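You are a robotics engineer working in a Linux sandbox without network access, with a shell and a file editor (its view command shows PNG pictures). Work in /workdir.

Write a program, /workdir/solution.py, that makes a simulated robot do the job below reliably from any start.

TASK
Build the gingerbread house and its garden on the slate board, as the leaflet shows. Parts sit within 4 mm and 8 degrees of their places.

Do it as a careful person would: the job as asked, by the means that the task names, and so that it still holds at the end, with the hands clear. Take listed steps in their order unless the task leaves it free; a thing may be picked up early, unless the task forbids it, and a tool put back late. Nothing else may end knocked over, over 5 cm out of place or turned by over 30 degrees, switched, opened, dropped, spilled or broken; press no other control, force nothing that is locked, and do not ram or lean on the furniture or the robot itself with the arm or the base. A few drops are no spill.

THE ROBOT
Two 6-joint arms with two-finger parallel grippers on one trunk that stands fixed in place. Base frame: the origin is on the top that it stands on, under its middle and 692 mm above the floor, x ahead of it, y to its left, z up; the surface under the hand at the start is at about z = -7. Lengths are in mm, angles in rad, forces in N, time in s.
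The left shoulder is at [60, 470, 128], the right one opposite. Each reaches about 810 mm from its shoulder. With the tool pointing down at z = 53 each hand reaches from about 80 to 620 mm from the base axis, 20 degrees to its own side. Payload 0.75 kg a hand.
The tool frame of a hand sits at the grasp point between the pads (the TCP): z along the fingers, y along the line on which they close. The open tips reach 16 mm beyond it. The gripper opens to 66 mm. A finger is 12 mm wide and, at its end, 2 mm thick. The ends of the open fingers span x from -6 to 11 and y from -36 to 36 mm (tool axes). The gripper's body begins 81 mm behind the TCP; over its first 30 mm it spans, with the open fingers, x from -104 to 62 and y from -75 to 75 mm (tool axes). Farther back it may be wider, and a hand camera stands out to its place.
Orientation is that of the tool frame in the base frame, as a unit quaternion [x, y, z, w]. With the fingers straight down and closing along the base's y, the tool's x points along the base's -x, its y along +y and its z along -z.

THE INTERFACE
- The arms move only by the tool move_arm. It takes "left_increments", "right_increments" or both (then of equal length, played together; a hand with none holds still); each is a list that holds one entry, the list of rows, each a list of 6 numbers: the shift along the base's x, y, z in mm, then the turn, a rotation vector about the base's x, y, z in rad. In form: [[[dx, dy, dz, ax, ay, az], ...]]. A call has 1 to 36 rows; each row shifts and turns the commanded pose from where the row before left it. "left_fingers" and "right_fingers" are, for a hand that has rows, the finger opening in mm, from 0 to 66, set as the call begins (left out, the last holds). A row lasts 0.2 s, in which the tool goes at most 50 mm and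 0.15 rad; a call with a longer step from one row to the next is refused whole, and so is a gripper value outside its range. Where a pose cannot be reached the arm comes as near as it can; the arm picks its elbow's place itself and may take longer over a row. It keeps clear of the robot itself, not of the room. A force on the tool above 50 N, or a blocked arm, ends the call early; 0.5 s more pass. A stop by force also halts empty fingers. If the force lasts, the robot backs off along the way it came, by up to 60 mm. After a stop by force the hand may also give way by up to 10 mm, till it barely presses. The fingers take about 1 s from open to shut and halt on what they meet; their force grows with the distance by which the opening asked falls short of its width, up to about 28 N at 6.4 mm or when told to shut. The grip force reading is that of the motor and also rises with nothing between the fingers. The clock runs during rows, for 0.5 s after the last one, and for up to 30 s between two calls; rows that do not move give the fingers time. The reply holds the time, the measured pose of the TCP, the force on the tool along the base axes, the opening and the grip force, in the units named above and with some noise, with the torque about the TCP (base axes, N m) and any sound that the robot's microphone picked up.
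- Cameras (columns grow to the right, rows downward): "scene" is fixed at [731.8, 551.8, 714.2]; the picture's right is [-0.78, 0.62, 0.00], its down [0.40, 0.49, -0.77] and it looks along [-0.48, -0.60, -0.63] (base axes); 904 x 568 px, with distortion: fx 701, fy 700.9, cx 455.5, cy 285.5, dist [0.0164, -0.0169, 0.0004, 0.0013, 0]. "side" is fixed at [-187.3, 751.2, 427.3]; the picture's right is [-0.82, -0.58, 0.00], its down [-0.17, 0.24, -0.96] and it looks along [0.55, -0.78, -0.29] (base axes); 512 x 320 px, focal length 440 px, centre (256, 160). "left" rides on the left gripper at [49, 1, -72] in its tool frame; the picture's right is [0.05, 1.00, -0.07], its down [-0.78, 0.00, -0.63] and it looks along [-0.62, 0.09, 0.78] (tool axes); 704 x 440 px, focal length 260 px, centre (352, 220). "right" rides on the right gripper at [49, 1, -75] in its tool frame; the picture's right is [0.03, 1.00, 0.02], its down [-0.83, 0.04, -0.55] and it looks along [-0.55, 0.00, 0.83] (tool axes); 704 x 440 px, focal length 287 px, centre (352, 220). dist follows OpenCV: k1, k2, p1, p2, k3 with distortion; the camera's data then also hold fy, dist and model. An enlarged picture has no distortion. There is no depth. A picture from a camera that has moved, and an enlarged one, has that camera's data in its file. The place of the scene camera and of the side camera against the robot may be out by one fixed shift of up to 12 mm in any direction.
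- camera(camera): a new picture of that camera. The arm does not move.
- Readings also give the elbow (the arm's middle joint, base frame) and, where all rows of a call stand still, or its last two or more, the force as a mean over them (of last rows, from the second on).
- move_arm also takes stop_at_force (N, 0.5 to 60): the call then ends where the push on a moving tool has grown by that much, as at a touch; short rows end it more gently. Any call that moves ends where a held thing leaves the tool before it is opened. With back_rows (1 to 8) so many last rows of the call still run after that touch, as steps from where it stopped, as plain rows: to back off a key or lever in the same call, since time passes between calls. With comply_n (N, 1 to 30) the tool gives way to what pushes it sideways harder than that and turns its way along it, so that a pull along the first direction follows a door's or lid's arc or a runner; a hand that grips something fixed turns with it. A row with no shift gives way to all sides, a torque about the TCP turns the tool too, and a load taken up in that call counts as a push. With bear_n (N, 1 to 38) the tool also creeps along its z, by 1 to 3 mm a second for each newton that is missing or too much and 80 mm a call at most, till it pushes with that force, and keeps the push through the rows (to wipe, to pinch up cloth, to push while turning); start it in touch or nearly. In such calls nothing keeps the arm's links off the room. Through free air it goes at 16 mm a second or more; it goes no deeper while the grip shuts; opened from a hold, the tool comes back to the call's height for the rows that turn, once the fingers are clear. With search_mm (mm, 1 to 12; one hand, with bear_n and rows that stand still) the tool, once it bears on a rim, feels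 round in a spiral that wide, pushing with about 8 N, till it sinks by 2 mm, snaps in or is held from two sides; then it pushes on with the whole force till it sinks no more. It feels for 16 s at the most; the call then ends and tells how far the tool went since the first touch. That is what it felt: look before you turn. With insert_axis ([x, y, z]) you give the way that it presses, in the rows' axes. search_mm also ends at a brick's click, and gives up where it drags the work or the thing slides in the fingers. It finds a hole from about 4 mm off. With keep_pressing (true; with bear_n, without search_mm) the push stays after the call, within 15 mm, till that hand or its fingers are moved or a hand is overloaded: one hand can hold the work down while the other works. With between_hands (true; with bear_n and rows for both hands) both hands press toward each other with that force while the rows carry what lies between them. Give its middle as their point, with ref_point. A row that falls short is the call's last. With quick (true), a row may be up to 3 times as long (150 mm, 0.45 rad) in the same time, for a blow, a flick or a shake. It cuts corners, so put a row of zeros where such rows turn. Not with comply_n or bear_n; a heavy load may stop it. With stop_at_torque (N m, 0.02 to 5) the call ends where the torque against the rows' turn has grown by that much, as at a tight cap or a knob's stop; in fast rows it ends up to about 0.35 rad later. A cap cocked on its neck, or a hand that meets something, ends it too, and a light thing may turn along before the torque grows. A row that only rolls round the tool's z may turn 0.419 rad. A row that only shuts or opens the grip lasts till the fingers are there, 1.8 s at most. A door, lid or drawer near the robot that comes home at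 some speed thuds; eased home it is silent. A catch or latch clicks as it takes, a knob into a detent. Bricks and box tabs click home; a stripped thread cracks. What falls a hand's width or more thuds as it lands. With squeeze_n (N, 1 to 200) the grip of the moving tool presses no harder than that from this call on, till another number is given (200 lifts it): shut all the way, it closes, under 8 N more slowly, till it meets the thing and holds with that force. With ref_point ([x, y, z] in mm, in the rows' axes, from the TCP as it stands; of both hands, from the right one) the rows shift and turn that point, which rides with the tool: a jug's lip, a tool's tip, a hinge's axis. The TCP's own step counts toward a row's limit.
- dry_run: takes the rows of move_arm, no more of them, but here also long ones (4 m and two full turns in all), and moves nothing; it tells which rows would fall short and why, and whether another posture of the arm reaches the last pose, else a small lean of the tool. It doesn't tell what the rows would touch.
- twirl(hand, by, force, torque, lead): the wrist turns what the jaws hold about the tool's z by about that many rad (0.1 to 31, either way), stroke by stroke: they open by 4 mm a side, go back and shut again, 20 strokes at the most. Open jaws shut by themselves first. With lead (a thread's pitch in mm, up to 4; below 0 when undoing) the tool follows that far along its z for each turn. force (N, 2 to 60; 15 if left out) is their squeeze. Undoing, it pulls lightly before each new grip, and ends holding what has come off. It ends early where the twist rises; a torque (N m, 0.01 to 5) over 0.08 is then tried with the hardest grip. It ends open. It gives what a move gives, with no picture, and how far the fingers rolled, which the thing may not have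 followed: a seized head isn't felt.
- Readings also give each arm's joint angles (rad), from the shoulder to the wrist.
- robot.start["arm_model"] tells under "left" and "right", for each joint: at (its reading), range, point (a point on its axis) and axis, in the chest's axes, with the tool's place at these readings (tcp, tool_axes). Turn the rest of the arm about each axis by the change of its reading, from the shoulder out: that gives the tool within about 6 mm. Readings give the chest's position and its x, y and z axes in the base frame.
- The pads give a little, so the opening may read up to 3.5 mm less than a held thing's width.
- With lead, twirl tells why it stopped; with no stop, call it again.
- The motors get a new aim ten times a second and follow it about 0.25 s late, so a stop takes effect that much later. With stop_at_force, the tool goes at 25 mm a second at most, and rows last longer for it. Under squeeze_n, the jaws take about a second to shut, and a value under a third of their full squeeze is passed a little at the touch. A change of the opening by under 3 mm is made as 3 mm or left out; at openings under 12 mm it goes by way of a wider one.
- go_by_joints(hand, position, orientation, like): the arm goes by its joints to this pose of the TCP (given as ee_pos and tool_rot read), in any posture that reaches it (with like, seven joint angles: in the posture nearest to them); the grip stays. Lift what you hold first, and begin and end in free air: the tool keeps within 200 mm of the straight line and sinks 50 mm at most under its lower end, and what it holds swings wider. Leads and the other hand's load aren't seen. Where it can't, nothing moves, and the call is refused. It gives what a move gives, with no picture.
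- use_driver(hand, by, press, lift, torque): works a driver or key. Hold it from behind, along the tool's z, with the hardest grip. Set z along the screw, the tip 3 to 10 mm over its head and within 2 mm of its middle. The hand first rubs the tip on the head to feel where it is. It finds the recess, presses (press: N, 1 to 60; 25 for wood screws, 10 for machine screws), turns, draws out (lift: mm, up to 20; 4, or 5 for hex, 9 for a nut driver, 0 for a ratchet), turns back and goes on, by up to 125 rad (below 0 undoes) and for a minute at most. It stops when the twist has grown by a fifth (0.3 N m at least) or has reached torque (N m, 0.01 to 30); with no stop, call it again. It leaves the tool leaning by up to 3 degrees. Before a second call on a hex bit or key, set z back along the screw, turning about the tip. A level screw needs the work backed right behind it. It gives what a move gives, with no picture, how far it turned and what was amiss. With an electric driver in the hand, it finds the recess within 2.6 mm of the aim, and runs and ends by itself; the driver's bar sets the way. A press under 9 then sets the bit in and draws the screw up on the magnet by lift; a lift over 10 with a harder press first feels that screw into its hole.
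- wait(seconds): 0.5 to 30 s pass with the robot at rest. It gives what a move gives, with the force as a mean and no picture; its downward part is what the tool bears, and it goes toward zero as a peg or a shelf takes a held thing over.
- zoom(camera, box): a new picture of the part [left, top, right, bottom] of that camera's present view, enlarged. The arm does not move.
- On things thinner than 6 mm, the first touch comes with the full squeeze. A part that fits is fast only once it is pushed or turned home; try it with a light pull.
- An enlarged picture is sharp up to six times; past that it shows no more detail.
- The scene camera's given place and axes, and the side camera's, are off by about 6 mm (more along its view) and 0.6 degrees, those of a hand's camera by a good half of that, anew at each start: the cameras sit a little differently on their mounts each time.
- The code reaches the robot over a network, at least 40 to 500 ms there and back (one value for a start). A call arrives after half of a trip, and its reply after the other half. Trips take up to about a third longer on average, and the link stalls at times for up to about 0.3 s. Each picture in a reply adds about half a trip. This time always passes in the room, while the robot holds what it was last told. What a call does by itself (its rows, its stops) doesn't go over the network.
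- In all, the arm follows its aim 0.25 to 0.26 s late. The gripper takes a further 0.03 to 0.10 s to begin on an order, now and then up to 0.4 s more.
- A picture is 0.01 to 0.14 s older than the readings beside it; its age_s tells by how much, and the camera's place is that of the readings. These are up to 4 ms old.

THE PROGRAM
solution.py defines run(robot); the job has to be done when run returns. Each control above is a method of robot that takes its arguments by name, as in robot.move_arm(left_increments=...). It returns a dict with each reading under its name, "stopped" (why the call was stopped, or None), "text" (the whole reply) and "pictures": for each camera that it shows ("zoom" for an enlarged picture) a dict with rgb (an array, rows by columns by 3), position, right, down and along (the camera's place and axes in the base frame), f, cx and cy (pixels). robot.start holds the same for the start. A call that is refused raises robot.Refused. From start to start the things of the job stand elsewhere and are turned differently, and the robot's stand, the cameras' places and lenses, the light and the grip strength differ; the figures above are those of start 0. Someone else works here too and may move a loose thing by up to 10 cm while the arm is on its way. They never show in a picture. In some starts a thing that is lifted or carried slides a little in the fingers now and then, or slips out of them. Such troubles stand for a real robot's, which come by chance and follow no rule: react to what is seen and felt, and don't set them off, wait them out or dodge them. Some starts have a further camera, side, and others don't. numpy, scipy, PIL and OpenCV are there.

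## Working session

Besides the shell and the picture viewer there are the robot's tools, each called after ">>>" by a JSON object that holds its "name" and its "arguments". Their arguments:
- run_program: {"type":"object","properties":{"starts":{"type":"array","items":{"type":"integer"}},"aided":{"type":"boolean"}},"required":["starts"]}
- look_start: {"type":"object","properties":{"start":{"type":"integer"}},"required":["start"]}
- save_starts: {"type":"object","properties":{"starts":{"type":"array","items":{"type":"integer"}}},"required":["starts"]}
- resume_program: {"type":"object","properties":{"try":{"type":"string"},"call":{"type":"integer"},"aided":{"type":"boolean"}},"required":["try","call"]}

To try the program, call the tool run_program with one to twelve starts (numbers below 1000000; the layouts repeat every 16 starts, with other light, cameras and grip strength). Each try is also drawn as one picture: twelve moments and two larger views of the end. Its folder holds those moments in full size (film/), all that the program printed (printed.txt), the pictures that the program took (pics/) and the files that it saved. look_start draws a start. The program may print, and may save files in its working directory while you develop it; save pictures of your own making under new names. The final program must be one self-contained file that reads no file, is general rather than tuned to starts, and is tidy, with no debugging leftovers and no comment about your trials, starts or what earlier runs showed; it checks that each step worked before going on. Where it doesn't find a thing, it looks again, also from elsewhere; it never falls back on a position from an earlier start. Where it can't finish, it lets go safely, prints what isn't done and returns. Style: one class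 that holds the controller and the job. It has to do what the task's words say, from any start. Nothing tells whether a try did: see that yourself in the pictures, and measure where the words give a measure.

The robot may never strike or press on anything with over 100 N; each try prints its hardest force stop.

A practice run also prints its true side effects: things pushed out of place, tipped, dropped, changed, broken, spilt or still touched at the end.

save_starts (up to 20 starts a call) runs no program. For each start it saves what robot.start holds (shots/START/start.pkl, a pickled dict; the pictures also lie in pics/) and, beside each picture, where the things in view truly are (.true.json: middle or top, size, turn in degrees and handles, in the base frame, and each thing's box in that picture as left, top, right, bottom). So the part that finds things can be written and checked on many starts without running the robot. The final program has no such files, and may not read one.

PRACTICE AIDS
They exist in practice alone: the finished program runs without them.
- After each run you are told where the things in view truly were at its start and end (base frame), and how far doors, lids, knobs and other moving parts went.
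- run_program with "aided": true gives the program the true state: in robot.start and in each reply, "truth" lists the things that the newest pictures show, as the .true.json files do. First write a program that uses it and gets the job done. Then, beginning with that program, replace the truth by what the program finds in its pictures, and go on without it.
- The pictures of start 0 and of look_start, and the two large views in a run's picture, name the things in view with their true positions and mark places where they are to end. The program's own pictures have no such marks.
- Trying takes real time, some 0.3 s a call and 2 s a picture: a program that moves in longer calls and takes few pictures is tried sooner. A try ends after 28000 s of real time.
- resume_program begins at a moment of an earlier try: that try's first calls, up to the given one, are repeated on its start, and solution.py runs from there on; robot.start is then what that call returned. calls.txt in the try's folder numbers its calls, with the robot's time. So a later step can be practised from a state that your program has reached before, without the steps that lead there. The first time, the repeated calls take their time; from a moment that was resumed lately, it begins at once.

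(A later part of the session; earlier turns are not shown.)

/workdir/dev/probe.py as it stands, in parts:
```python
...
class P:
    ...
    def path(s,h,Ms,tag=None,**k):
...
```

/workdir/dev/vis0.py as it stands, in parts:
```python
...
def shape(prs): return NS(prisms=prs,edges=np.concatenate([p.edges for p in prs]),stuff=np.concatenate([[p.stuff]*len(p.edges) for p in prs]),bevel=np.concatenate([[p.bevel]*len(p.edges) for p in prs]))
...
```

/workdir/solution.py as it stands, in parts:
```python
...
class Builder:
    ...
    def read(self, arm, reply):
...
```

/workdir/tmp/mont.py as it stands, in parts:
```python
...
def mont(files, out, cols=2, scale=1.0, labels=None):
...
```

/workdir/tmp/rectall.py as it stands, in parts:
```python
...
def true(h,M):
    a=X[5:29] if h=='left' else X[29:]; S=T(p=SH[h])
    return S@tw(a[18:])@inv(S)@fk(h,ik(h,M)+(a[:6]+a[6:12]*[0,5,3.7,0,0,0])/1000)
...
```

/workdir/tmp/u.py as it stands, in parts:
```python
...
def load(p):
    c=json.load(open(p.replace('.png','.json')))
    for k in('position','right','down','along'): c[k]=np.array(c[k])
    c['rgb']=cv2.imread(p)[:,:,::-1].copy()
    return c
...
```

```bash
cd /workdir && cat > tmp/endcheck.py <<'EOF'
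"""usage: endcheck.py file ; each line: start | board | wall wall gable gable lo lo up up fence fence toad roof roof candy  (x y z yaw; ...)"""
import sys, numpy as np
K=['wall']*2+['gable']*2+['lo']*2+['up']*2+['fence']*2+['toad','roof','roof','candy']
P={'wall':[(-48,40,40,90),(48,40,40,90)],'gable':[(0,-12,67.5,0),(0,92,67.5,0)],'lo':[(-110,-52,42,0),(110,-52,42,0)],
   'up':[(-110,-52,42,90),(110,-52,42,90)],'fence':[(-68,-108,20,0),(68,-108,20,0)],'toad':[(-42,-62,23.5,0)],
   'roof':[(-34.2,40,106.1,90),(34.2,40,106.1,90)],'candy':[(0,40,142.2,90)]}
for line in open(sys.argv[1]):
    if not line.strip(): continue
    name,rest=line.split('|'); v=np.array([[float(x) for x in e.split()] for e in rest.split(';')])
    b,v=v[0],v[1:]; a=np.radians(b[3]); s=(v[-1,2]-b[2])/142.2
    for _ in range(3):
        z=((v[:,0]-b[0])+1j*(v[:,1]-b[1]))*np.exp(-1j*a)
        t=np.array([min(P[k],key=lambda p:abs(complex(*p[:2])*s-w)) for k,w in zip(K,z)])
        loc=np.c_[z.real,z.imag,v[:,2]-b[2]]
        s=(loc*t[:,:3]).sum()/(t[:,:3]**2).sum()
        a=np.radians(b[3])+np.clip(a-np.radians(b[3])+np.angle((z*np.conj(t[:,0]+1j*t[:,1])).sum()),-.0088,.0088)
    e=np.linalg.norm(loc-s*t[:,:3],axis=1); d=np.abs((v[:,3]-np.degrees(a)-t[:,3]+90)%180-90)
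    print(name,'scale %.3f worst %.1f mm (%s), %.1f deg, distinct places %d'%(s,e.max(),K[e.argmax()],d.max(),len({(k,*p) for k,p in zip(K,t)})))
EOF
cat > tmp/end048.txt <<'EOF'
192|302 -55 2 -90;341 -9 41 -1;341 -101 41 0;391 -55 68 90;291 -54 68 90;252 52 43 90;251 -160 43 90;252 52 43 180;251 -160 43 180;199 12 22 -90;197 -119 22 90;243 -13 25 89;339 -22 104 0;339 -88 104 0;342 -55 139 0
193|323 74 3 -96;369 120 45 -6;359 20 45 -6;309 77 74 84;418 65 74 -96;257 -34 47 84;280 194 47 -95;280 193 47 -5;257 -33 47 -6;219 156 24 84;204 15 24 84;262 125 28 84;362 35 113 174;368 106 113 174;364 71 151 -6
194|334 -94 2 159;365 -147 42 -111;277 -114 42 -111;339 -83 69 159;303 -178 69 -21;252 -9 44 159;453 -85 44 -21;252 -9 44 68;452 -86 44 -111;310 27 22 159;434 -19 22 -21;394 -52 26 159;352 -143 106 69;289 -119 106 -111;321 -130 142 -111
195|233 -8 9 91;192 38 49 2;194 -56 49 2;244 -8 76 92;142 -11 76 92;280 101 51 91;286 -115 51 91;280 100 51 2;286 -115 51 -179;336 62 29 -88;340 -72 29 -88;294 -47 33 92;192 24 113 2;193 -43 113 -178;194 -9 149 -178
196|245 96 1 98;212 42 43 -172;198 140 43 -172;151 83 71 98;258 98 71 -82;283 216 45 98;314 -10 45 98;283 216 45 -172;314 -10 45 7;346 181 22 98;365 42 22 -82;315 61 26 97;209 56 110 -172;201 126 110 -172;206 91 148 -172
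197|301 -77 4 -73;325 -22 44 17;352 -111 44 17;387 -52 71 107;290 -82 71 107;284 -194 46 107;221 10 46 -73;284 -194 46 17;221 10 46 17;181 -44 24 107;220 -171 24 107;231 -55 28 -73;327 -35 108 17;348 -99 108 -163;338 -67 143 17
198|233 16 -1 -87;268 63 37 -177;273 -27 37 3;222 15 63 93;319 21 63 93;190 -90 39 -87;178 116 39 93;190 -89 39 -178;179 116 39 -177;135 -53 18 93;128 74 18 -87;173 53 22 94;272 -14 99 -177;269 50 99 3;270 18 133 3
199|298 -59 5 175;249 -93 44 -95;340 -100 44 -95;299 -47 70 -5;291 -145 70 175;406 -18 46 -5;197 -1 46 -5;198 -1 46 86;406 -19 46 85;242 49 25 175;370 38 25 175;343 -3 28 -5;327 -99 107 85;262 -93 107 -95;295 -96 141 85
200|432 82 1 -94;470 31 43 176;476 129 43 -4;420 84 71 -94;526 77 71 86;386 199 45 86;372 -26 45 86;372 -25 45 177;386 199 45 176;317 20 22 86;326 159 22 86;371 129 26 87;470 45 110 -4;475 115 110 176;474 80 147 176
201|256 -51 1 162;289 -104 42 73;197 -75 42 72;227 -139 69 163;258 -39 69 162;377 -34 44 163;165 33 44 -18;165 33 44 73;378 -34 44 -108;223 73 22 -17;354 32 22 162;315 -4 25 -17;210 -79 108 -108;275 -100 108 -108;243 -88 145 72
EOF
python3 tmp/endcheck.py tmp/end048.txt
```

```text
192 scale 0.965 worst 2.0 mm (roof), 0.5 deg, distinct places 14
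193 scale 1.042 worst 2.4 mm (gable), 0.8 deg, distinct places 14
194 scale 0.979 worst 1.7 mm (up), 1.2 deg, distinct places 14
195 scale 0.982 worst 1.9 mm (up), 0.5 deg, distinct places 14
196 scale 1.034 worst 2.1 mm (candy), 0.7 deg, distinct places 14
197 scale 0.976 worst 2.1 mm (roof), 0.1 deg, distinct places 14
198 scale 0.940 worst 1.2 mm (toad), 1.1 deg, distinct places 14
199 scale 0.954 worst 1.6 mm (roof), 0.7 deg, distinct places 14
200 scale 1.027 worst 2.5 mm (up), 0.7 deg, distinct places 14
201 scale 1.011 worst 1.8 mm (roof), 0.6 deg, distinct places 14
```

>>> {"name": "run_program", "arguments": {"starts": [202,203,204,205,206,207,208,209,210,211]}}

```text
start 202: the program ran to its end; ended at 859 s after 724 calls; force stops 0; side effects: none; picture: runs/049_start202/film.png
truly, at the start (base frame, mm): slate board middle [335.0, -4.0, 0.0], turned -174.0 degrees; gingerbread side wall middle [311.0, -316.0, 47.0], turned 108.0 degrees; gingerbread side wall middle [353.0, -302.0, 47.0], turned -72.0 degrees; gingerbread gable middle [481.0, -262.0, 75.0], turned 108.0 degrees; gingerbread gable middle [523.0, -248.0, 75.0], turned 108.0 degrees; gingerbread lower tree half middle [269.0, 314.0, 49.0], turned 94.0 degrees; gingerbread lower tree half middle [310.0, 317.0, 49.0], turned 94.0 degrees; gingerbread upper tree half middle [351.0, 319.0, 49.0], turned 94.0 degrees; gingerbread upper tree half middle [393.0, 322.0, 49.0], turned 94.0 degrees; gingerbread fence middle [144.0, 306.0, 26.0], turned 94.0 degrees; gingerbread fence middle [186.0, 308.0, 26.0], turned 94.0 degrees; gingerbread toadstool middle [227.0, 311.0, 29.0], turned -83.0 degrees; gingerbread roof panel middle [396.0, -289.0, 51.0], turned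 108.0 degrees; gingerbread roof panel middle [438.0, -275.0, 51.0], turned -72.0 degrees; candy stick middle [281.0, -454.0, -3.0], turned 17.0 degrees; wide biscuit rack middle [417.0, -282.0, 5.0], turned -72.0 degrees
truly, at the end (base frame, mm): slate board middle [335.0, -4.0, 0.0], turned -174.0 degrees; gingerbread side wall middle [289.0, -51.0, 42.0], turned -84.0 degrees; gingerbread side wall middle [388.0, -41.0, 42.0], turned -84.0 degrees; gingerbread gable middle [344.0, -99.0, 71.0], turned 6.0 degrees; gingerbread gable middle [334.0, 8.0, 71.0], turned 6.0 degrees; gingerbread lower tree half middle [216.0, 38.0, 44.0], turned 6.0 degrees; gingerbread lower tree half middle [442.0, 61.0, 44.0], turned 6.0 degrees; gingerbread upper tree half middle [216.0, 38.0, 45.0], turned 97.0 degrees; gingerbread upper tree half middle [442.0, 60.0, 44.0], turned 96.0 degrees; gingerbread fence middle [394.0, 114.0, 22.0], turned 6.0 degrees; gingerbread fence middle [254.0, 100.0, 22.0], turned 6.0 degrees; gingerbread toadstool middle [372.0, 64.0, 25.0], turned -174.0 degrees; gingerbread roof panel middle [374.0, -41.0, 110.0], turned 96.0 degrees; gingerbread roof panel middle [304.0, -49.0, 110.0], turned -84.0 degrees; candy stick middle [339.0, -46.0, 148.0], turned 96.0 degrees; narrow biscuit rack middle [268.0, 314.0, 5.0], turned -86.0 degrees
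All parts are in their places.

start 203: the program ran to its end; ended at 1051 s after 730 calls; force stops 0; side effects: none; picture: runs/049_start203/film.png
truly, at the start (base frame, mm): slate board middle [279.0, -49.0, 9.0], turned -100.0 degrees; gingerbread side wall middle [185.0, 270.0, 53.0], turned 85.0 degrees; gingerbread side wall middle [227.0, 266.0, 53.0], turned 85.0 degrees; gingerbread gable middle [353.0, 255.0, 80.0], turned 85.0 degrees; gingerbread gable middle [395.0, 251.0, 80.0], turned 85.0 degrees; gingerbread lower tree half middle [386.0, -337.0, 55.0], turned 77.0 degrees; gingerbread lower tree half middle [349.0, -328.0, 55.0], turned 76.0 degrees; gingerbread upper tree half middle [424.0, -347.0, 55.0], turned 76.0 degrees; gingerbread upper tree half middle [311.0, -318.0, 55.0], turned 76.0 degrees; gingerbread fence middle [197.0, -289.0, 33.0], turned 76.0 degrees; gingerbread fence middle [235.0, -299.0, 33.0], turned 76.0 degrees; gingerbread toadstool middle [273.0, -309.0, 36.0], turned 76.0 degrees; gingerbread roof panel middle [269.0, 262.0, 57.0], turned 85.0 degrees; gingerbread roof panel middle [311.0, 259.0, 57.0], turned 85.0 degrees; candy stick middle [395.0, -460.0, 6.0], turned -63.0 degrees; narrow biscuit rack middle [311.0, -318.0, 14.0], turned -104.0 degrees
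truly, at the end (base frame, mm): slate board middle [279.0, -49.0, 9.0], turned -100.0 degrees; gingerbread side wall middle [326.0, -9.0, 49.0], turned -10.0 degrees; gingerbread side wall middle [310.0, -101.0, 49.0], turned -10.0 degrees; gingerbread gable middle [368.0, -64.0, 76.0], turned 80.0 degrees; gingerbread gable middle [268.0, -46.0, 76.0], turned 80.0 degrees; gingerbread lower tree half middle [212.0, -146.0, 51.0], turned 80.0 degrees; gingerbread lower tree half middle [247.0, 66.0, 51.0], turned 81.0 degrees; gingerbread upper tree half middle [248.0, 66.0, 51.0], turned -9.0 degrees; gingerbread upper tree half middle [212.0, -146.0, 51.0], turned -9.0 degrees; gingerbread fence middle [186.0, 34.0, 29.0], turned 81.0 degrees; gingerbread fence middle [164.0, -97.0, 29.0], turned 80.0 degrees; gingerbread toadstool middle [227.0, 2.0, 33.0], turned -99.0 degrees; gingerbread roof panel middle [323.0, -22.0, 113.0], turned -10.0 degrees; gingerbread roof panel middle [313.0, -88.0, 113.0], turned -10.0 degrees; candy stick middle [317.0, -55.0, 148.0], turned -10.0 degrees; narrow biscuit rack middle [311.0, -318.0, 14.0], turned -104.0 degrees
All parts are in their places.

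start 204: the program ran to its end; ended at 730 s after 735 calls; force stops 0; side effects: none; picture: runs/049_start204/film.png
truly, at the start (base frame, mm): slate board middle [204.0, 60.0, 1.0], turned 178.0 degrees; gingerbread side wall middle [373.0, 277.0, 43.0], turned 106.0 degrees; gingerbread side wall middle [412.0, 288.0, 43.0], turned 106.0 degrees; gingerbread gable middle [528.0, 321.0, 69.0], turned 106.0 degrees; gingerbread gable middle [566.0, 331.0, 69.0], turned 106.0 degrees; gingerbread lower tree half middle [219.0, -159.0, 45.0], turned 97.0 degrees; gingerbread lower tree half middle [256.0, -155.0, 45.0], turned 97.0 degrees; gingerbread upper tree half middle [293.0, -150.0, 45.0], turned 97.0 degrees; gingerbread upper tree half middle [330.0, -146.0, 45.0], turned 97.0 degrees; gingerbread fence middle [108.0, -173.0, 24.0], turned 97.0 degrees; gingerbread fence middle [145.0, -168.0, 24.0], turned 97.0 degrees; gingerbread toadstool middle [182.0, -164.0, 28.0], turned 97.0 degrees; gingerbread roof panel middle [450.0, 299.0, 47.0], turned 106.0 degrees; gingerbread roof panel middle [489.0, 310.0, 47.0], turned 106.0 degrees; candy stick middle [201.0, -305.0, -2.0], turned 14.0 degrees; wide biscuit rack middle [470.0, 304.0, 6.0], turned -74.0 degrees
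truly, at the end (base frame, mm): slate board middle [204.0, 60.0, 1.0], turned 178.0 degrees; gingerbread side wall middle [158.0, 25.0, 39.0], turned 88.0 degrees; gingerbread side wall middle [247.0, 21.0, 39.0], turned 88.0 degrees; gingerbread gable middle [205.0, 72.0, 65.0], turned 178.0 degrees; gingerbread gable middle [201.0, -25.0, 65.0], turned 178.0 degrees; gingerbread lower tree half middle [308.0, 105.0, 41.0], turned 178.0 degrees; gingerbread lower tree half middle [103.0, 112.0, 41.0], turned -2.0 degrees; gingerbread upper tree half middle [308.0, 105.0, 41.0], turned 89.0 degrees; gingerbread upper tree half middle [103.0, 112.0, 41.0], turned 89.0 degrees; gingerbread fence middle [145.0, 163.0, 21.0], turned 178.0 degrees; gingerbread fence middle [271.0, 158.0, 21.0], turned 178.0 degrees; gingerbread toadstool middle [246.0, 116.0, 24.0], turned 179.0 degrees; gingerbread roof panel middle [235.0, 20.0, 101.0], turned 88.0 degrees; gingerbread roof panel middle [171.0, 24.0, 101.0], turned 88.0 degrees; candy stick middle [203.0, 23.0, 134.0], turned 88.0 degrees; stick rest middle [160.0, -270.0, 6.0], turned -69.0 degrees
All parts are in their places.

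start 205: the program ran to its end; ended at 1037 s after 850 calls; force stops 0; side effects: none; picture: runs/049_start205/film.png
truly, at the start (base frame, mm): slate board middle [221.0, 67.0, 1.0], turned -173.0 degrees; gingerbread side wall middle [281.0, 387.0, 46.0], turned 79.0 degrees; gingerbread side wall middle [366.0, 371.0, 46.0], turned -101.0 degrees; gingerbread gable middle [451.0, 355.0, 74.0], turned 79.0 degrees; gingerbread gable middle [494.0, 347.0, 74.0], turned 79.0 degrees; gingerbread lower tree half middle [556.0, -201.0, 48.0], turned -79.0 degrees; gingerbread lower tree half middle [516.0, -209.0, 48.0], turned 101.0 degrees; gingerbread upper tree half middle [476.0, -217.0, 48.0], turned 101.0 degrees; gingerbread upper tree half middle [437.0, -224.0, 48.0], turned -79.0 degrees; gingerbread fence middle [318.0, -247.0, 26.0], turned 101.0 degrees; gingerbread fence middle [358.0, -239.0, 26.0], turned 101.0 degrees; gingerbread toadstool middle [397.0, -232.0, 29.0], turned 101.0 degrees; gingerbread roof panel middle [323.0, 379.0, 50.0], turned -101.0 degrees; gingerbread roof panel middle [408.0, 363.0, 50.0], turned 79.0 degrees; candy stick middle [220.0, -88.0, 3.0], turned -139.0 degrees; narrow biscuit rack middle [437.0, -224.0, 6.0], turned -79.0 degrees
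truly, at the end (base frame, mm): slate board middle [221.0, 67.0, 1.0], turned -173.0 degrees; gingerbread side wall middle [179.0, 21.0, 42.0], turned 97.0 degrees; gingerbread side wall middle [274.0, 33.0, 42.0], turned 97.0 degrees; gingerbread gable middle [220.0, 79.0, 70.0], turned -173.0 degrees; gingerbread gable middle [233.0, -25.0, 70.0], turned -173.0 degrees; gingerbread lower tree half middle [325.0, 133.0, 44.0], turned -173.0 degrees; gingerbread lower tree half middle [105.0, 105.0, 44.0], turned 7.0 degrees; gingerbread upper tree half middle [324.0, 134.0, 44.0], turned 97.0 degrees; gingerbread upper tree half middle [105.0, 105.0, 44.0], turned -83.0 degrees; gingerbread fence middle [139.0, 166.0, 22.0], turned -173.0 degrees; gingerbread fence middle [276.0, 184.0, 22.0], turned 7.0 degrees; gingerbread toadstool middle [256.0, 134.0, 25.0], turned -173.0 degrees; gingerbread roof panel middle [193.0, 23.0, 108.0], turned 97.0 degrees; gingerbread roof panel middle [261.0, 31.0, 108.0], turned -83.0 degrees; candy stick middle [227.0, 28.0, 145.0], turned -83.0 degrees; stick rest middle [327.0, -382.0, 3.0], turned -126.0 degrees
All parts are in their places.

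start 206: the program ran to its end; ended at 1160 s after 756 calls; force stops 0; side effects: none; picture: runs/049_start206/film.png
truly, at the start (base frame, mm): slate board middle [249.0, 94.0, 2.0], turned -111.0 degrees; gingerbread side wall middle [243.0, 419.0, 47.0], turned 97.0 degrees; gingerbread side wall middle [286.0, 424.0, 47.0], turned 97.0 degrees; gingerbread gable middle [416.0, 441.0, 75.0], turned 97.0 degrees; gingerbread gable middle [373.0, 436.0, 75.0], turned -83.0 degrees; gingerbread lower tree half middle [376.0, -192.0, 49.0], turned 102.0 degrees; gingerbread lower tree half middle [297.0, -209.0, 49.0], turned -78.0 degrees; gingerbread upper tree half middle [336.0, -201.0, 49.0], turned -78.0 degrees; gingerbread upper tree half middle [416.0, -184.0, 49.0], turned 102.0 degrees; gingerbread fence middle [177.0, -235.0, 27.0], turned 102.0 degrees; gingerbread fence middle [217.0, -227.0, 27.0], turned 102.0 degrees; gingerbread toadstool middle [257.0, -218.0, 30.0], turned 102.0 degrees; gingerbread roof panel middle [330.0, 430.0, 51.0], turned -83.0 degrees; gingerbread roof panel middle [460.0, 447.0, 51.0], turned -83.0 degrees; candy stick middle [319.0, -379.0, -2.0], turned 6.0 degrees; narrow biscuit rack middle [297.0, -209.0, 7.0], turned -78.0 degrees
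truly, at the end (base frame, mm): slate board middle [249.0, 94.0, 2.0], turned -111.0 degrees; gingerbread side wall middle [269.0, 34.0, 43.0], turned -21.0 degrees; gingerbread side wall middle [304.0, 125.0, 43.0], turned -21.0 degrees; gingerbread gable middle [335.0, 60.0, 71.0], turned 69.0 degrees; gingerbread gable middle [237.0, 98.0, 71.0], turned 69.0 degrees; gingerbread lower tree half middle [240.0, 217.0, 45.0], turned 69.0 degrees; gingerbread lower tree half middle [160.0, 9.0, 45.0], turned -111.0 degrees; gingerbread upper tree half middle [160.0, 9.0, 45.0], turned 160.0 degrees; gingerbread upper tree half middle [239.0, 217.0, 45.0], turned 160.0 degrees; gingerbread fence middle [171.0, 197.0, 23.0], turned 69.0 degrees; gingerbread fence middle [122.0, 68.0, 23.0], turned -111.0 degrees; gingerbread toadstool middle [206.0, 157.0, 26.0], turned -111.0 degrees; gingerbread roof panel middle [274.0, 47.0, 110.0], turned 159.0 degrees; gingerbread roof panel middle [298.0, 112.0, 110.0], turned -21.0 degrees; candy stick middle [287.0, 79.0, 147.0], turned 159.0 degrees; stick rest middle [354.0, -274.0, 4.0], turned -83.0 degrees
Trouble: the upper tree half sits so in the fingers that they have no room at its place
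All parts are in their places.

start 207: the program ran to its end; ended at 723 s after 725 calls; force stops 0; side effects: none; picture: runs/049_start207/film.png
truly, at the start (base frame, mm): slate board middle [318.0, 66.0, 0.0], turned -6.0 degrees; gingerbread side wall middle [403.0, 369.0, 46.0], turned 106.0 degrees; gingerbread side wall middle [445.0, 381.0, 46.0], turned 106.0 degrees; gingerbread gable middle [488.0, 393.0, 74.0], turned 106.0 degrees; gingerbread gable middle [530.0, 405.0, 74.0], turned 106.0 degrees; gingerbread lower tree half middle [379.0, -215.0, 48.0], turned -84.0 degrees; gingerbread lower tree half middle [339.0, -220.0, 48.0], turned -84.0 degrees; gingerbread upper tree half middle [298.0, -224.0, 48.0], turned -84.0 degrees; gingerbread upper tree half middle [257.0, -229.0, 48.0], turned -84.0 degrees; gingerbread fence middle [135.0, -243.0, 25.0], turned 96.0 degrees; gingerbread fence middle [176.0, -238.0, 25.0], turned 96.0 degrees; gingerbread toadstool middle [217.0, -233.0, 29.0], turned 97.0 degrees; gingerbread roof panel middle [318.0, 345.0, 50.0], turned 106.0 degrees; gingerbread roof panel middle [361.0, 357.0, 50.0], turned 106.0 degrees; candy stick middle [250.0, -454.0, -3.0], turned 31.0 degrees; narrow biscuit rack middle [257.0, -229.0, 5.0], turned -84.0 degrees
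truly, at the end (base frame, mm): slate board middle [319.0, 66.0, 0.0], turned -6.0 degrees; gingerbread side wall middle [372.0, 102.0, 42.0], turned -96.0 degrees; gingerbread side wall middle [274.0, 113.0, 42.0], turned 84.0 degrees; gingerbread gable middle [329.0, 160.0, 70.0], turned 174.0 degrees; gingerbread gable middle [318.0, 55.0, 70.0], turned 174.0 degrees; gingerbread lower tree half middle [202.0, 25.0, 44.0], turned -6.0 degrees; gingerbread lower tree half middle [425.0, 2.0, 44.0], turned 174.0 degrees; gingerbread upper tree half middle [426.0, 3.0, 44.0], turned 85.0 degrees; gingerbread upper tree half middle [202.0, 25.0, 44.0], turned -96.0 degrees; gingerbread fence middle [377.0, -50.0, 21.0], turned 174.0 degrees; gingerbread fence middle [238.0, -37.0, 21.0], turned 174.0 degrees; gingerbread toadstool middle [269.0, 8.0, 25.0], turned 173.0 degrees; gingerbread roof panel middle [288.0, 110.0, 109.0], turned 84.0 degrees; gingerbread roof panel middle [358.0, 102.0, 109.0], turned 84.0 degrees; candy stick middle [323.0, 107.0, 146.0], turned -96.0 degrees; stick rest middle [224.0, -368.0, 5.0], turned 92.0 degrees
All parts are in their places.

start 208: the program ran to its end; ended at 804 s after 781 calls; force stops 0; side effects: none; picture: runs/049_start208/film.png
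truly, at the start (base frame, mm): slate board middle [302.0, -55.0, 2.0], turned -90.0 degrees; gingerbread side wall middle [154.0, 290.0, 45.0], turned 91.0 degrees; gingerbread side wall middle [278.0, 291.0, 45.0], turned -89.0 degrees; gingerbread gable middle [237.0, 291.0, 71.0], turned 91.0 degrees; gingerbread gable middle [361.0, 292.0, 71.0], turned 91.0 degrees; gingerbread lower tree half middle [415.0, -312.0, 47.0], turned 96.0 degrees; gingerbread lower tree half middle [454.0, -309.0, 47.0], turned -84.0 degrees; gingerbread upper tree half middle [339.0, -320.0, 47.0], turned 96.0 degrees; gingerbread upper tree half middle [377.0, -316.0, 47.0], turned -84.0 degrees; gingerbread fence middle [223.0, -331.0, 26.0], turned 96.0 degrees; gingerbread fence middle [262.0, -327.0, 26.0], turned 96.0 degrees; gingerbread toadstool middle [300.0, -324.0, 29.0], turned 96.0 degrees; gingerbread roof panel middle [195.0, 290.0, 49.0], turned 91.0 degrees; gingerbread roof panel middle [319.0, 292.0, 49.0], turned -89.0 degrees; candy stick middle [177.0, -188.0, 8.0], turned -159.0 degrees; coconut milk tin middle [478.0, 174.0, 43.0], turned -137.0 degrees
truly, at the end (base frame, mm): slate board middle [302.0, -55.0, 2.0], turned -90.0 degrees; gingerbread side wall middle [340.0, -8.0, 41.0], turned 0.0 degrees; gingerbread side wall middle [340.0, -101.0, 41.0], turned 0.0 degrees; gingerbread gable middle [390.0, -55.0, 68.0], turned 90.0 degrees; gingerbread gable middle [290.0, -54.0, 68.0], turned 89.0 degrees; gingerbread lower tree half middle [252.0, 52.0, 43.0], turned 89.0 degrees; gingerbread lower tree half middle [251.0, -160.0, 43.0], turned 90.0 degrees; gingerbread upper tree half middle [252.0, 53.0, 43.0], turned 179.0 degrees; gingerbread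 upper tree half middle [251.0, -159.0, 43.0], turned 179.0 degrees; gingerbread fence middle [199.0, 11.0, 22.0], turned -90.0 degrees; gingerbread fence middle [197.0, -120.0, 22.0], turned 90.0 degrees; gingerbread toadstool middle [243.0, -14.0, 25.0], turned 90.0 degrees; gingerbread roof panel middle [341.0, -22.0, 104.0], turned -1.0 degrees; gingerbread roof panel middle [339.0, -88.0, 104.0], turned -1.0 degrees; candy stick middle [341.0, -55.0, 139.0], turned 179.0 degrees; wide biscuit rack middle [257.0, 291.0, 6.0], turned -89.0 degrees
All parts are in their places.

start 209: the program ran to its end; ended at 997 s after 768 calls; force stops 0; side effects: none; picture: runs/049_start209/film.png
truly, at the start (base frame, mm): slate board middle [323.0, 74.0, 3.0], turned -96.0 degrees; gingerbread side wall middle [269.0, 426.0, 49.0], turned 109.0 degrees; gingerbread side wall middle [312.0, 440.0, 49.0], turned 109.0 degrees; gingerbread gable middle [439.0, 483.0, 78.0], turned 109.0 degrees; gingerbread gable middle [482.0, 497.0, 78.0], turned 109.0 degrees; gingerbread lower tree half middle [304.0, -214.0, 51.0], turned 94.0 degrees; gingerbread lower tree half middle [387.0, -208.0, 51.0], turned -86.0 degrees; gingerbread upper tree half middle [346.0, -211.0, 51.0], turned -86.0 degrees; gingerbread upper tree half middle [429.0, -205.0, 51.0], turned 94.0 degrees; gingerbread fence middle [179.0, -223.0, 28.0], turned 94.0 degrees; gingerbread fence middle [221.0, -220.0, 28.0], turned 94.0 degrees; gingerbread toadstool middle [262.0, -217.0, 32.0], turned 94.0 degrees; gingerbread roof panel middle [354.0, 454.0, 53.0], turned 109.0 degrees; gingerbread roof panel middle [397.0, 468.0, 53.0], turned 109.0 degrees; candy stick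 middle [358.0, -346.0, -1.0], turned 20.0 degrees; narrow biscuit rack middle [304.0, -214.0, 7.0], turned -86.0 degrees
truly, at the end (base frame, mm): slate board middle [323.0, 74.0, 3.0], turned -96.0 degrees; gingerbread side wall middle [369.0, 120.0, 45.0], turned -6.0 degrees; gingerbread side wall middle [359.0, 20.0, 45.0], turned -6.0 degrees; gingerbread gable middle [310.0, 76.0, 74.0], turned 84.0 degrees; gingerbread gable middle [418.0, 64.0, 74.0], turned -96.0 degrees; gingerbread lower tree half middle [257.0, -34.0, 47.0], turned -96.0 degrees; gingerbread lower tree half middle [280.0, 194.0, 47.0], turned 84.0 degrees; gingerbread upper tree half middle [257.0, -34.0, 47.0], turned 174.0 degrees; gingerbread upper tree half middle [281.0, 193.0, 47.0], turned 174.0 degrees; gingerbread fence middle [218.0, 156.0, 24.0], turned 84.0 degrees; gingerbread fence middle [203.0, 15.0, 24.0], turned 84.0 degrees; gingerbread toadstool middle [262.0, 124.0, 28.0], turned 85.0 degrees; gingerbread roof panel middle [360.0, 34.0, 114.0], turned 174.0 degrees; gingerbread roof panel middle [368.0, 105.0, 114.0], turned 174.0 degrees; candy stick middle [366.0, 70.0, 151.0], turned 174.0 degrees; stick rest middle [294.0, -287.0, 5.0], turned -81.0 degrees
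All parts are in their places.

start 210: the program ran to its end; ended at 1029 s after 799 calls; force stops 0; side effects: none; picture: runs/049_start210/film.png
truly, at the start (base frame, mm): slate board middle [335.0, -97.0, 2.0], turned 159.0 degrees; gingerbread side wall middle [262.0, -391.0, 46.0], turned 92.0 degrees; gingerbread side wall middle [304.0, -389.0, 46.0], turned 91.0 degrees; gingerbread gable middle [346.0, -388.0, 73.0], turned 92.0 degrees; gingerbread gable middle [430.0, -385.0, 73.0], turned 92.0 degrees; gingerbread lower tree half middle [423.0, 180.0, 48.0], turned 103.0 degrees; gingerbread lower tree half middle [538.0, 205.0, 48.0], turned -77.0 degrees; gingerbread upper tree half middle [461.0, 188.0, 48.0], turned 103.0 degrees; gingerbread upper tree half middle [500.0, 197.0, 48.0], turned -77.0 degrees; gingerbread fence middle [308.0, 154.0, 26.0], turned 103.0 degrees; gingerbread fence middle [346.0, 163.0, 26.0], turned 103.0 degrees; gingerbread toadstool middle [385.0, 171.0, 30.0], turned 103.0 degrees; gingerbread roof panel middle [473.0, -384.0, 50.0], turned 92.0 degrees; gingerbread roof panel middle [388.0, -386.0, 50.0], turned 92.0 degrees; candy stick middle [64.0, -285.0, -1.0], turned 176.0 degrees; wide biscuit rack middle [367.0, -387.0, 7.0], turned -88.0 degrees
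truly, at the end (base frame, mm): slate board middle [336.0, -96.0, 2.0], turned 159.0 degrees; gingerbread side wall middle [366.0, -149.0, 42.0], turned -111.0 degrees; gingerbread side wall middle [278.0, -115.0, 42.0], turned 69.0 degrees; gingerbread gable middle [340.0, -85.0, 69.0], turned 159.0 degrees; gingerbread gable middle [303.0, -180.0, 69.0], turned -21.0 degrees; gingerbread lower tree half middle [254.0, -10.0, 44.0], turned 159.0 degrees; gingerbread lower tree half middle [454.0, -87.0, 44.0], turned -21.0 degrees; gingerbread upper tree half middle [254.0, -10.0, 44.0], turned 68.0 degrees; gingerbread upper tree half middle [455.0, -88.0, 44.0], turned -111.0 degrees; gingerbread fence middle [437.0, -21.0, 22.0], turned -21.0 degrees; gingerbread fence middle [312.0, 27.0, 22.0], turned -21.0 degrees; gingerbread toadstool middle [397.0, -54.0, 26.0], turned 159.0 degrees; gingerbread roof panel middle [353.0, -145.0, 106.0], turned 69.0 degrees; gingerbread roof panel middle [290.0, -121.0, 106.0], turned -111.0 degrees; candy stick middle [322.0, -132.0, 142.0], turned -111.0 degrees; wide biscuit rack middle [366.0, -387.0, 7.0], turned -88.0 degrees
Trouble: a part that was in its place has shifted
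All parts are in their places.

start 211: the program ran to its end; ended at 938 s after 730 calls; force stops 0; side effects: none; picture: runs/049_start211/film.png
truly, at the start (base frame, mm): slate board middle [233.0, -8.0, 9.0], turned 91.0 degrees; gingerbread side wall middle [158.0, 234.0, 53.0], turned 117.0 degrees; gingerbread side wall middle [196.0, 253.0, 53.0], turned 117.0 degrees; gingerbread gable middle [308.0, 311.0, 80.0], turned 117.0 degrees; gingerbread gable middle [345.0, 331.0, 80.0], turned 117.0 degrees; gingerbread lower tree half middle [333.0, -259.0, 55.0], turned 96.0 degrees; gingerbread lower tree half middle [450.0, -246.0, 55.0], turned 96.0 degrees; gingerbread upper tree half middle [411.0, -250.0, 55.0], turned 96.0 degrees; gingerbread upper tree half middle [372.0, -255.0, 55.0], turned 96.0 degrees; gingerbread fence middle [216.0, -272.0, 33.0], turned 96.0 degrees; gingerbread fence middle [255.0, -268.0, 33.0], turned 96.0 degrees; gingerbread toadstool middle [294.0, -263.0, 36.0], turned 96.0 degrees; gingerbread roof panel middle [233.0, 272.0, 57.0], turned 117.0 degrees; gingerbread roof panel middle [271.0, 292.0, 57.0], turned 117.0 degrees; candy stick middle [278.0, -420.0, 6.0], turned 8.0 degrees; gherkins jar middle [482.0, 69.0, 66.0], turned -136.0 degrees
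truly, at the end (base frame, mm): slate board middle [232.0, -8.0, 9.0], turned 91.0 degrees; gingerbread side wall middle [192.0, 38.0, 49.0], turned 2.0 degrees; gingerbread side wall middle [194.0, -56.0, 49.0], turned 2.0 degrees; gingerbread gable middle [142.0, -10.0, 76.0], turned 91.0 degrees; gingerbread gable middle [244.0, -8.0, 76.0], turned -89.0 degrees; gingerbread lower tree half middle [286.0, -115.0, 51.0], turned 91.0 degrees; gingerbread lower tree half middle [281.0, 101.0, 51.0], turned 92.0 degrees; gingerbread upper tree half middle [286.0, -115.0, 51.0], turned -179.0 degrees; gingerbread upper tree half middle [281.0, 102.0, 51.0], turned 2.0 degrees; gingerbread fence middle [337.0, 62.0, 29.0], turned -89.0 degrees; gingerbread fence middle [340.0, -71.0, 29.0], turned 92.0 degrees; gingerbread toadstool middle [294.0, -47.0, 33.0], turned 92.0 degrees; gingerbread roof panel middle [194.0, -42.0, 113.0], turned -179.0 degrees; gingerbread roof panel middle [192.0, 25.0, 113.0], turned 1.0 degrees; candy stick middle [193.0, -9.0, 149.0], turned -179.0 degrees; stick rest middle [296.0, -346.0, 13.0], turned -81.0 degrees
All parts are in their places.
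```

```bash
cd /workdir; cat > tmp/end049.txt <<'EOF'
202|335 -4 0 -174;289 -51 42 -84;388 -41 42 -84;344 -99 71 6;334 8 71 6;216 38 44 6;442 61 44 6;216 38 45 97;442 60 44 96;394 114 22 6;254 100 22 6;372 64 25 -174;374 -41 110 96;304 -49 110 -84;339 -46 148 96
203|279 -49 9 -100;326 -9 49 -10;310 -101 49 -10;368 -64 76 80;268 -46 76 80;212 -146 51 80;247 66 51 81;248 66 51 -9;212 -146 51 -9;186 34 29 81;164 -97 29 80;227 2 33 -99;323 -22 113 -10;313 -88 113 -10;317 -55 148 -10
204|204 60 1 178;158 25 39 88;247 21 39 88;205 72 65 178;201 -25 65 178;308 105 41 178;103 112 41 -2;308 105 41 89;103 112 41 89;145 163 21 178;271 158 21 178;246 116 24 179;235 20 101 88;171 24 101 88;203 23 134 88
205|221 67 1 -173;179 21 42 97;274 33 42 97;220 79 70 -173;233 -25 70 -173;325 133 44 -173;105 105 44 7;324 134 44 97;105 105 44 -83;139 166 22 -173;276 184 22 7;256 134 25 -173;193 23 108 97;261 31 108 -83;227 28 145 -83
206|249 94 2 -111;269 34 43 -21;304 125 43 -21;335 60 71 69;237 98 71 69;240 217 45 69;160 9 45 -111;160 9 45 160;239 217 45 160;171 197 23 69;122 68 23 -111;206 157 26 -111;274 47 110 159;298 112 110 -21;287 79 147 159
207|319 66 0 -6;372 102 42 -96;274 113 42 84;329 160 70 174;318 55 70 174;202 25 44 -6;425 2 44 174;426 3 44 85;202 25 44 -96;377 -50 21 174;238 -37 21 174;269 8 25 173;288 110 109 84;358 102 109 84;323 107 146 -96
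208|302 -55 2 -90;340 -8 41 0;340 -101 41 0;390 -55 68 90;290 -54 68 89;252 52 43 89;251 -160 43 90;252 53 43 179;251 -159 43 179;199 11 22 -90;197 -120 22 90;243 -14 25 90;341 -22 104 -1;339 -88 104 -1;341 -55 139 179
209|323 74 3 -96;369 120 45 -6;359 20 45 -6;310 76 74 84;418 64 74 -96;257 -34 47 -96;280 194 47 84;257 -34 47 174;281 193 47 174;218 156 24 84;203 15 24 84;262 124 28 85;360 34 114 174;368 105 114 174;366 70 151 174
210|336 -96 2 159;366 -149 42 -111;278 -115 42 69;340 -85 69 159;303 -180 69 -21;254 -10 44 159;454 -87 44 -21;254 -10 44 68;455 -88 44 -111;437 -21 22 -21;312 27 22 -21;397 -54 26 159;353 -145 106 69;290 -121 106 -111;322 -132 142 -111
211|232 -8 9 91;192 38 49 2;194 -56 49 2;142 -10 76 91;244 -8 76 -89;286 -115 51 91;281 101 51 92;286 -115 51 -179;281 102 51 2;337 62 29 -89;340 -71 29 92;294 -47 33 92;194 -42 113 -179;192 25 113 1;193 -9 149 -179
EOF
python3 tmp/endcheck.py tmp/end049.txt
python3 - <<'EOF'
import ast,re,collections
s=open('/workdir/solution.py').read(); t=ast.parse(s)
w=collections.Counter(re.findall(r'[A-Za-z_]\w*',s))
names=[n.name for n in ast.walk(t) if isinstance(n,(ast.FunctionDef,ast.ClassDef))]+[n.id for n in ast.walk(t) if isinstance(n,ast.Name) and isinstance(n.ctx,ast.Store)]+[a.asname or a.name for n in ast.walk(t) if isinstance(n,(ast.Import,ast.ImportFrom)) for a in n.names]
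print('unused:',sorted({n for n in names if w[n]<2}))
print('classes:',[n.name for n in ast.walk(t) if isinstance(n,ast.ClassDef)])
EOF
grep -nE "\bopen\(|pickle|np\.load|imread|imwrite|truth|print\(|TODO|debug" solution.py; cmp solution.py runs/049_start211/solution.py && echo "solution.py = the file that was run"
```

```text
202 scale 1.037 worst 1.6 mm (up), 1.3 deg, distinct places 14
203 scale 0.979 worst 1.6 mm (lo), 0.6 deg, distinct places 14
204 scale 0.936 worst 1.6 mm (roof), 1.1 deg, distinct places 14
205 scale 1.010 worst 1.4 mm (candy), 0.3 deg, distinct places 14
206 scale 1.015 worst 1.4 mm (gable), 1.0 deg, distinct places 14
207 scale 1.025 worst 1.8 mm (up), 1.1 deg, distinct places 14
208 scale 0.965 worst 1.8 mm (up), 0.6 deg, distinct places 14
209 scale 1.044 worst 1.6 mm (candy), 0.9 deg, distinct places 14
210 scale 0.982 worst 1.5 mm (lo), 0.8 deg, distinct places 14
211 scale 0.985 worst 1.3 mm (fence), 0.5 deg, distinct places 14
unused: ['__init__']
classes: ['Builder']
2362:            print("Trouble: %s" % trouble)
2415:        print("Not done: " + ", ".join(missing) if missing else "All parts are in their places.")
solution.py = the file that was run
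```

View /workdir/runs/049_start210/film.png

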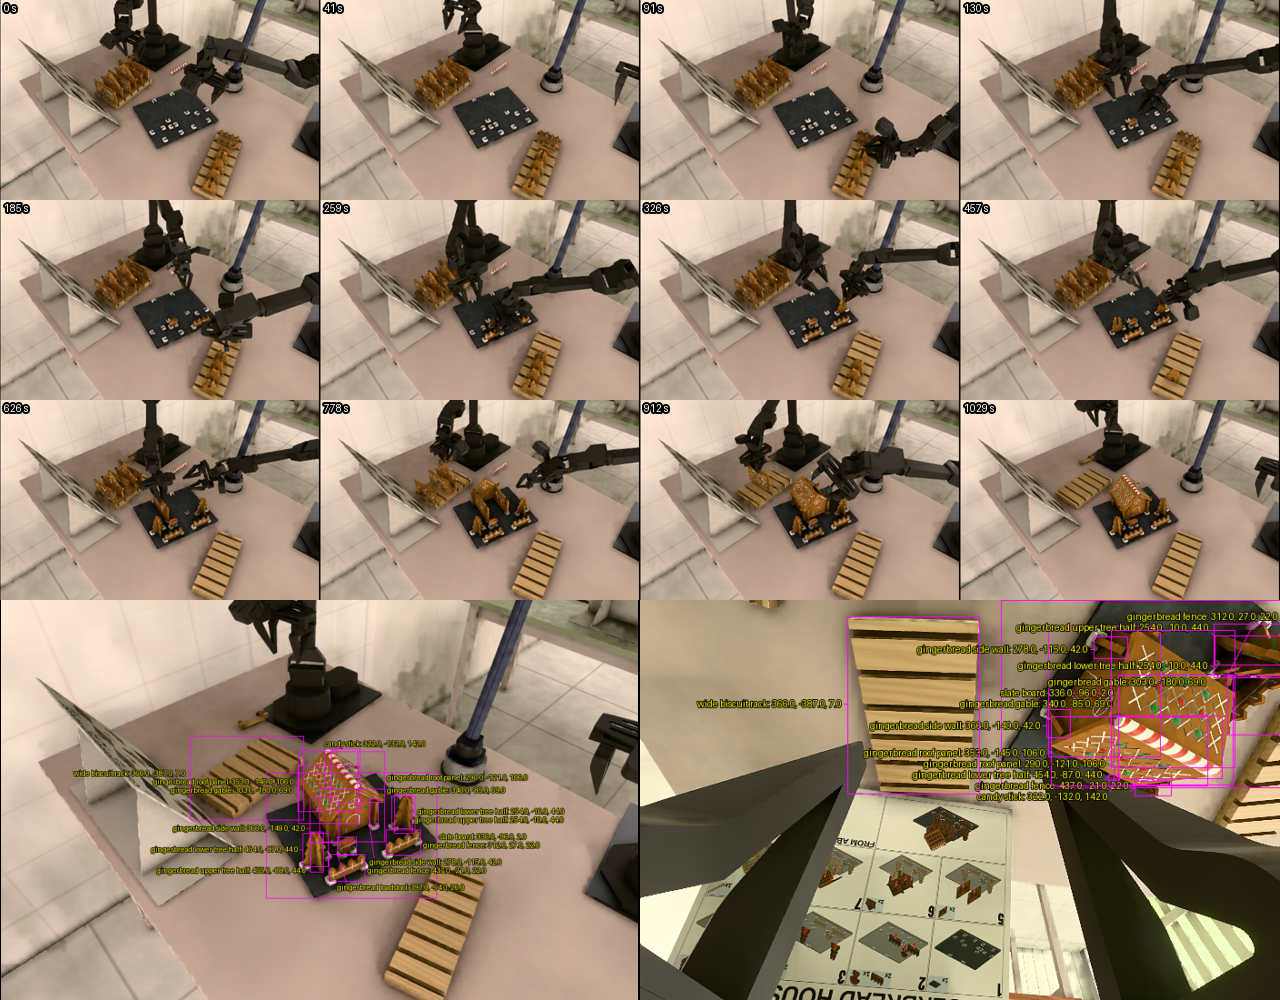

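View /workdir/runs/049_start206/film.png

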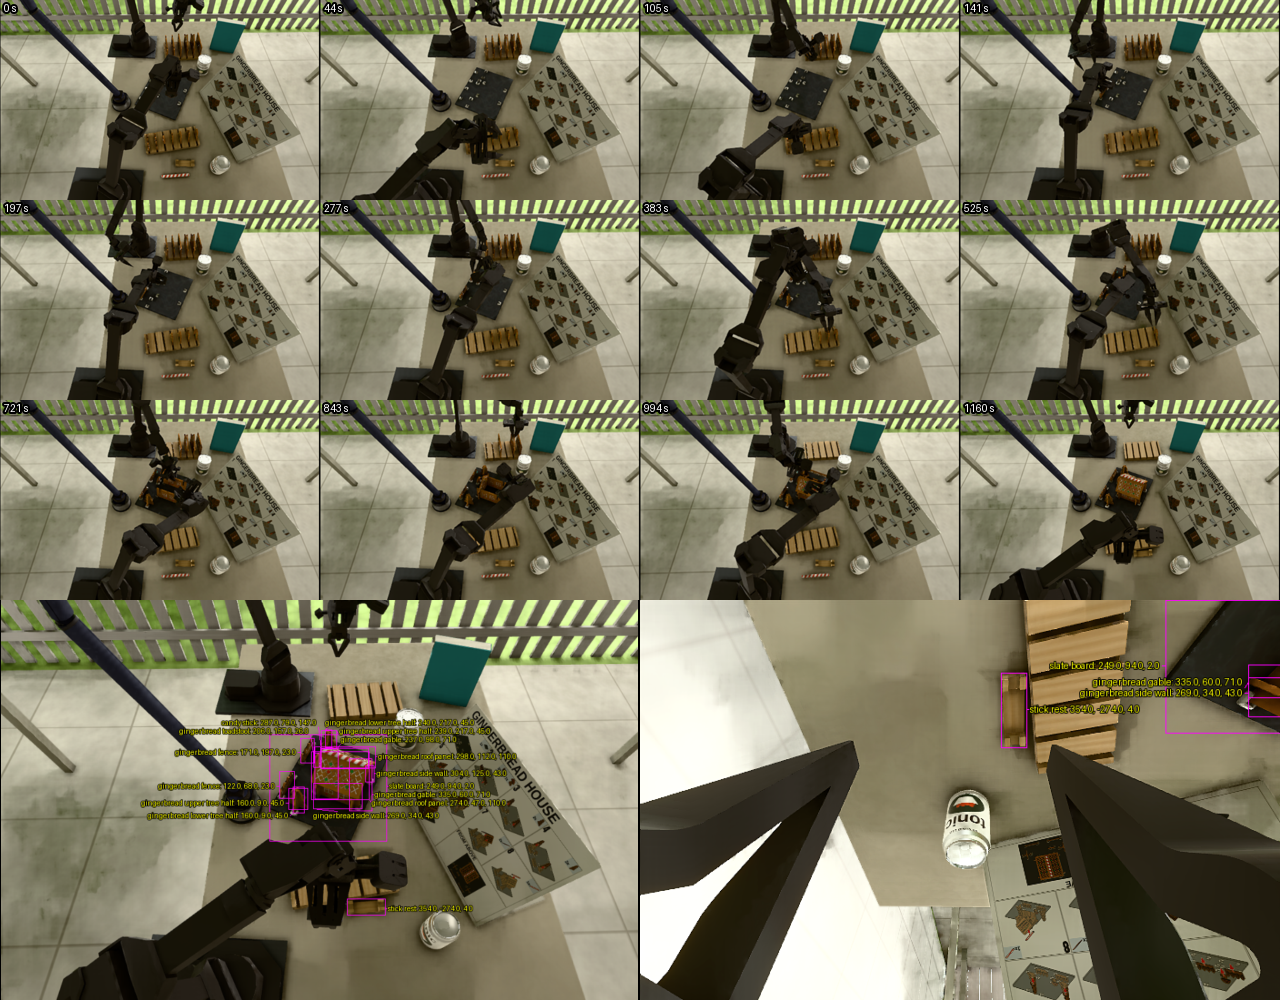

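```bash
cd /workdir && python3 - <<'EOF'
import json,glob
for s in range(20):
    out=set()
    for f in glob.glob(f'shots/{s}/**/*.true.json',recursive=True):
        d=json.load(open(f)); d=d if isinstance(d,list) else d.get('things',d)
        for t in d:
            if 'rest' in str(t.get('name','')): out.add(json.dumps({k:t[k] for k in t if k in('middle','turn','turn_deg','turned','size')}))
    print(s,out)
EOF
ls runs/049_start206/film; ls runs/049_start206/pics | wc -l; ls runs/049_start206/pics | tail -30; tail -75 runs/049_start206/calls.txt | grep -n zoom; cat tmp/mont.py
```

```text
0 set()
1 set()
2 set()
3 set()
4 set()
5 set()
6 set()
7 set()
8 set()
9 set()
10 set()
11 set()
12 set()
13 set()
14 set()
15 set()
16 set()
17 set()
18 set()
19 set()
00_0s.png
01_44s.png
02_105s.png
03_141s.png
04_197s.png
05_277s.png
06_383s.png
07_525s.png
08_721s.png
09_843s.png
10_994s.png
11_1160s.png
656
788_zoom.json
788_zoom.png
789_zoom.json
789_zoom.png
790_zoom.json
790_zoom.png
794_zoom.json
794_zoom.png
795_zoom.json
795_zoom.png
796_zoom.json
796_zoom.png
797_zoom.json
797_zoom.png
800_zoom.json
800_zoom.png
801_zoom.json
801_zoom.png
802_zoom.json
802_zoom.png
803_zoom.json
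803_zoom.png
805_zoom.json
805_zoom.png
806_zoom.json
806_zoom.png
807_zoom.json
807_zoom.png
808_zoom.json
808_zoom.png
4:685 1042.0 s zoom
20:701 1072.9 s zoom
23:704 1080.9 s zoom
38:719 1111.5 s zoom
39:720 1112.2 s zoom
40:721 1112.8 s zoom
41:722 1113.4 s zoom
45:726 1117.9 s zoom
46:727 1118.6 s zoom
47:728 1119.2 s zoom
48:729 1119.8 s zoom
52:733 1124.0 s zoom
53:734 1124.6 s zoom
54:735 1125.3 s zoom
55:736 1125.9 s zoom
59:740 1131.2 s zoom
60:741 1131.9 s zoom
61:742 1132.5 s zoom
62:743 1133.1 s zoom
65:746 1141.1 s zoom
66:747 1141.7 s zoom
67:748 1142.4 s zoom
68:749 1143.0 s zoom
70:751 1148.7 s zoom
71:752 1149.3 s zoom
72:753 1150.0 s zoom
73:754 1150.6 s zoom
import cv2, numpy as np, sys
def mont(files, out, cols=2, scale=1.0, labels=None):
    ims=[cv2.imread(f) if isinstance(f,str) else f for f in files]
    ims=[cv2.resize(i,None,fx=scale,fy=scale,interpolation=cv2.INTER_AREA if scale<1 else cv2.INTER_CUBIC) for i in ims]
    h=max(i.shape[0] for i in ims); w=max(i.shape[1] for i in ims)
    rows=(len(ims)+cols-1)//cols
    M=np.zeros((rows*h,cols*w,3),np.uint8)
    for k,i in enumerate(ims):
        if i.ndim==2: i=cv2.cvtColor(i,cv2.COLOR_GRAY2BGR)
        r,c=divmod(k,cols); M[r*h:r*h+i.shape[0],c*w:c*w+i.shape[1]]=i
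        l=labels[k] if labels else (files[k][-28:] if isinstance(files[k],str) else str(k))
        cv2.putText(M,l,(c*w+4,r*h+14),0,0.45,(0,255,255),1)
    cv2.imwrite(out,M)
if __name__=='__main__':
    mont(sys.argv[4:],sys.argv[1],int(sys.argv[2]),float(sys.argv[3]))
```

```bash
cd /workdir && find shots/14 | head -20; grep -l "stick rest" -r shots | head; head -c 600 $(find shots/14 -name '*.true.json' | head -1); echo; python3 - <<'EOF'
import sys; sys.path.insert(0,'tmp')
from mont import mont
import cv2,glob
ims=[];labels=[]
for r in ('049_start206',):
    for f in sorted(glob.glob(f'runs/{r}/film/*.png')):
        i=cv2.imread(f); h,w=i.shape[:2]
        ims.append(i[int(h*.55):h,int(w*.4):int(w*.78)]); labels.append(f.split('/')[-1])
print(h,w)
mont(ims,'tmp/m.png',4,1.0,labels)
EOF
```

```text
shots/14
shots/14/start.pkl
shots/14/pics
shots/14/pics/000_scene.png
shots/14/pics/000_left.json
shots/14/pics/000_left.png
shots/14/pics/000_side.true.json
shots/14/pics/000_scene.json
shots/14/pics/000_scene.true.json
shots/14/pics/000_right.true.json
shots/14/pics/000_right.png
shots/14/pics/000_left.true.json
shots/14/pics/000_side.json
shots/14/pics/000_right.json
shots/14/pics/000_side.png
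{"time_s": 0.0, "things": [{"name": "slate board", "centre": [249.0, 94.0, 2.0], "size": [305.0, 254.0, 19.0], "yaw": -111.0, "tilt": 0, "foot_top_z": [-8.0, 12.0], "box": [203, 168, 296, 210]}, {"name": "gingerbread side wall", "centre": [243.0, 419.0, 47.0], "size": [142.0, 7.0, 81.0], "yaw": 97.0, "tilt": 0, "foot_top_z": [7.0, 88.0], "box": [160, 189, 188, 220]}, {"name": "gingerbread side wall", "centre": [286.0, 424.0, 47.0], "size": [142.0, 7.0, 81.0], "yaw": 97.0, "tilt": 0, "foot_top_z": [7.0, 88.0], "box": [152, 183, 185, 216]}, {"name": "gingerbread gable", "centre": [416.0, 441.0, 
400 640
```

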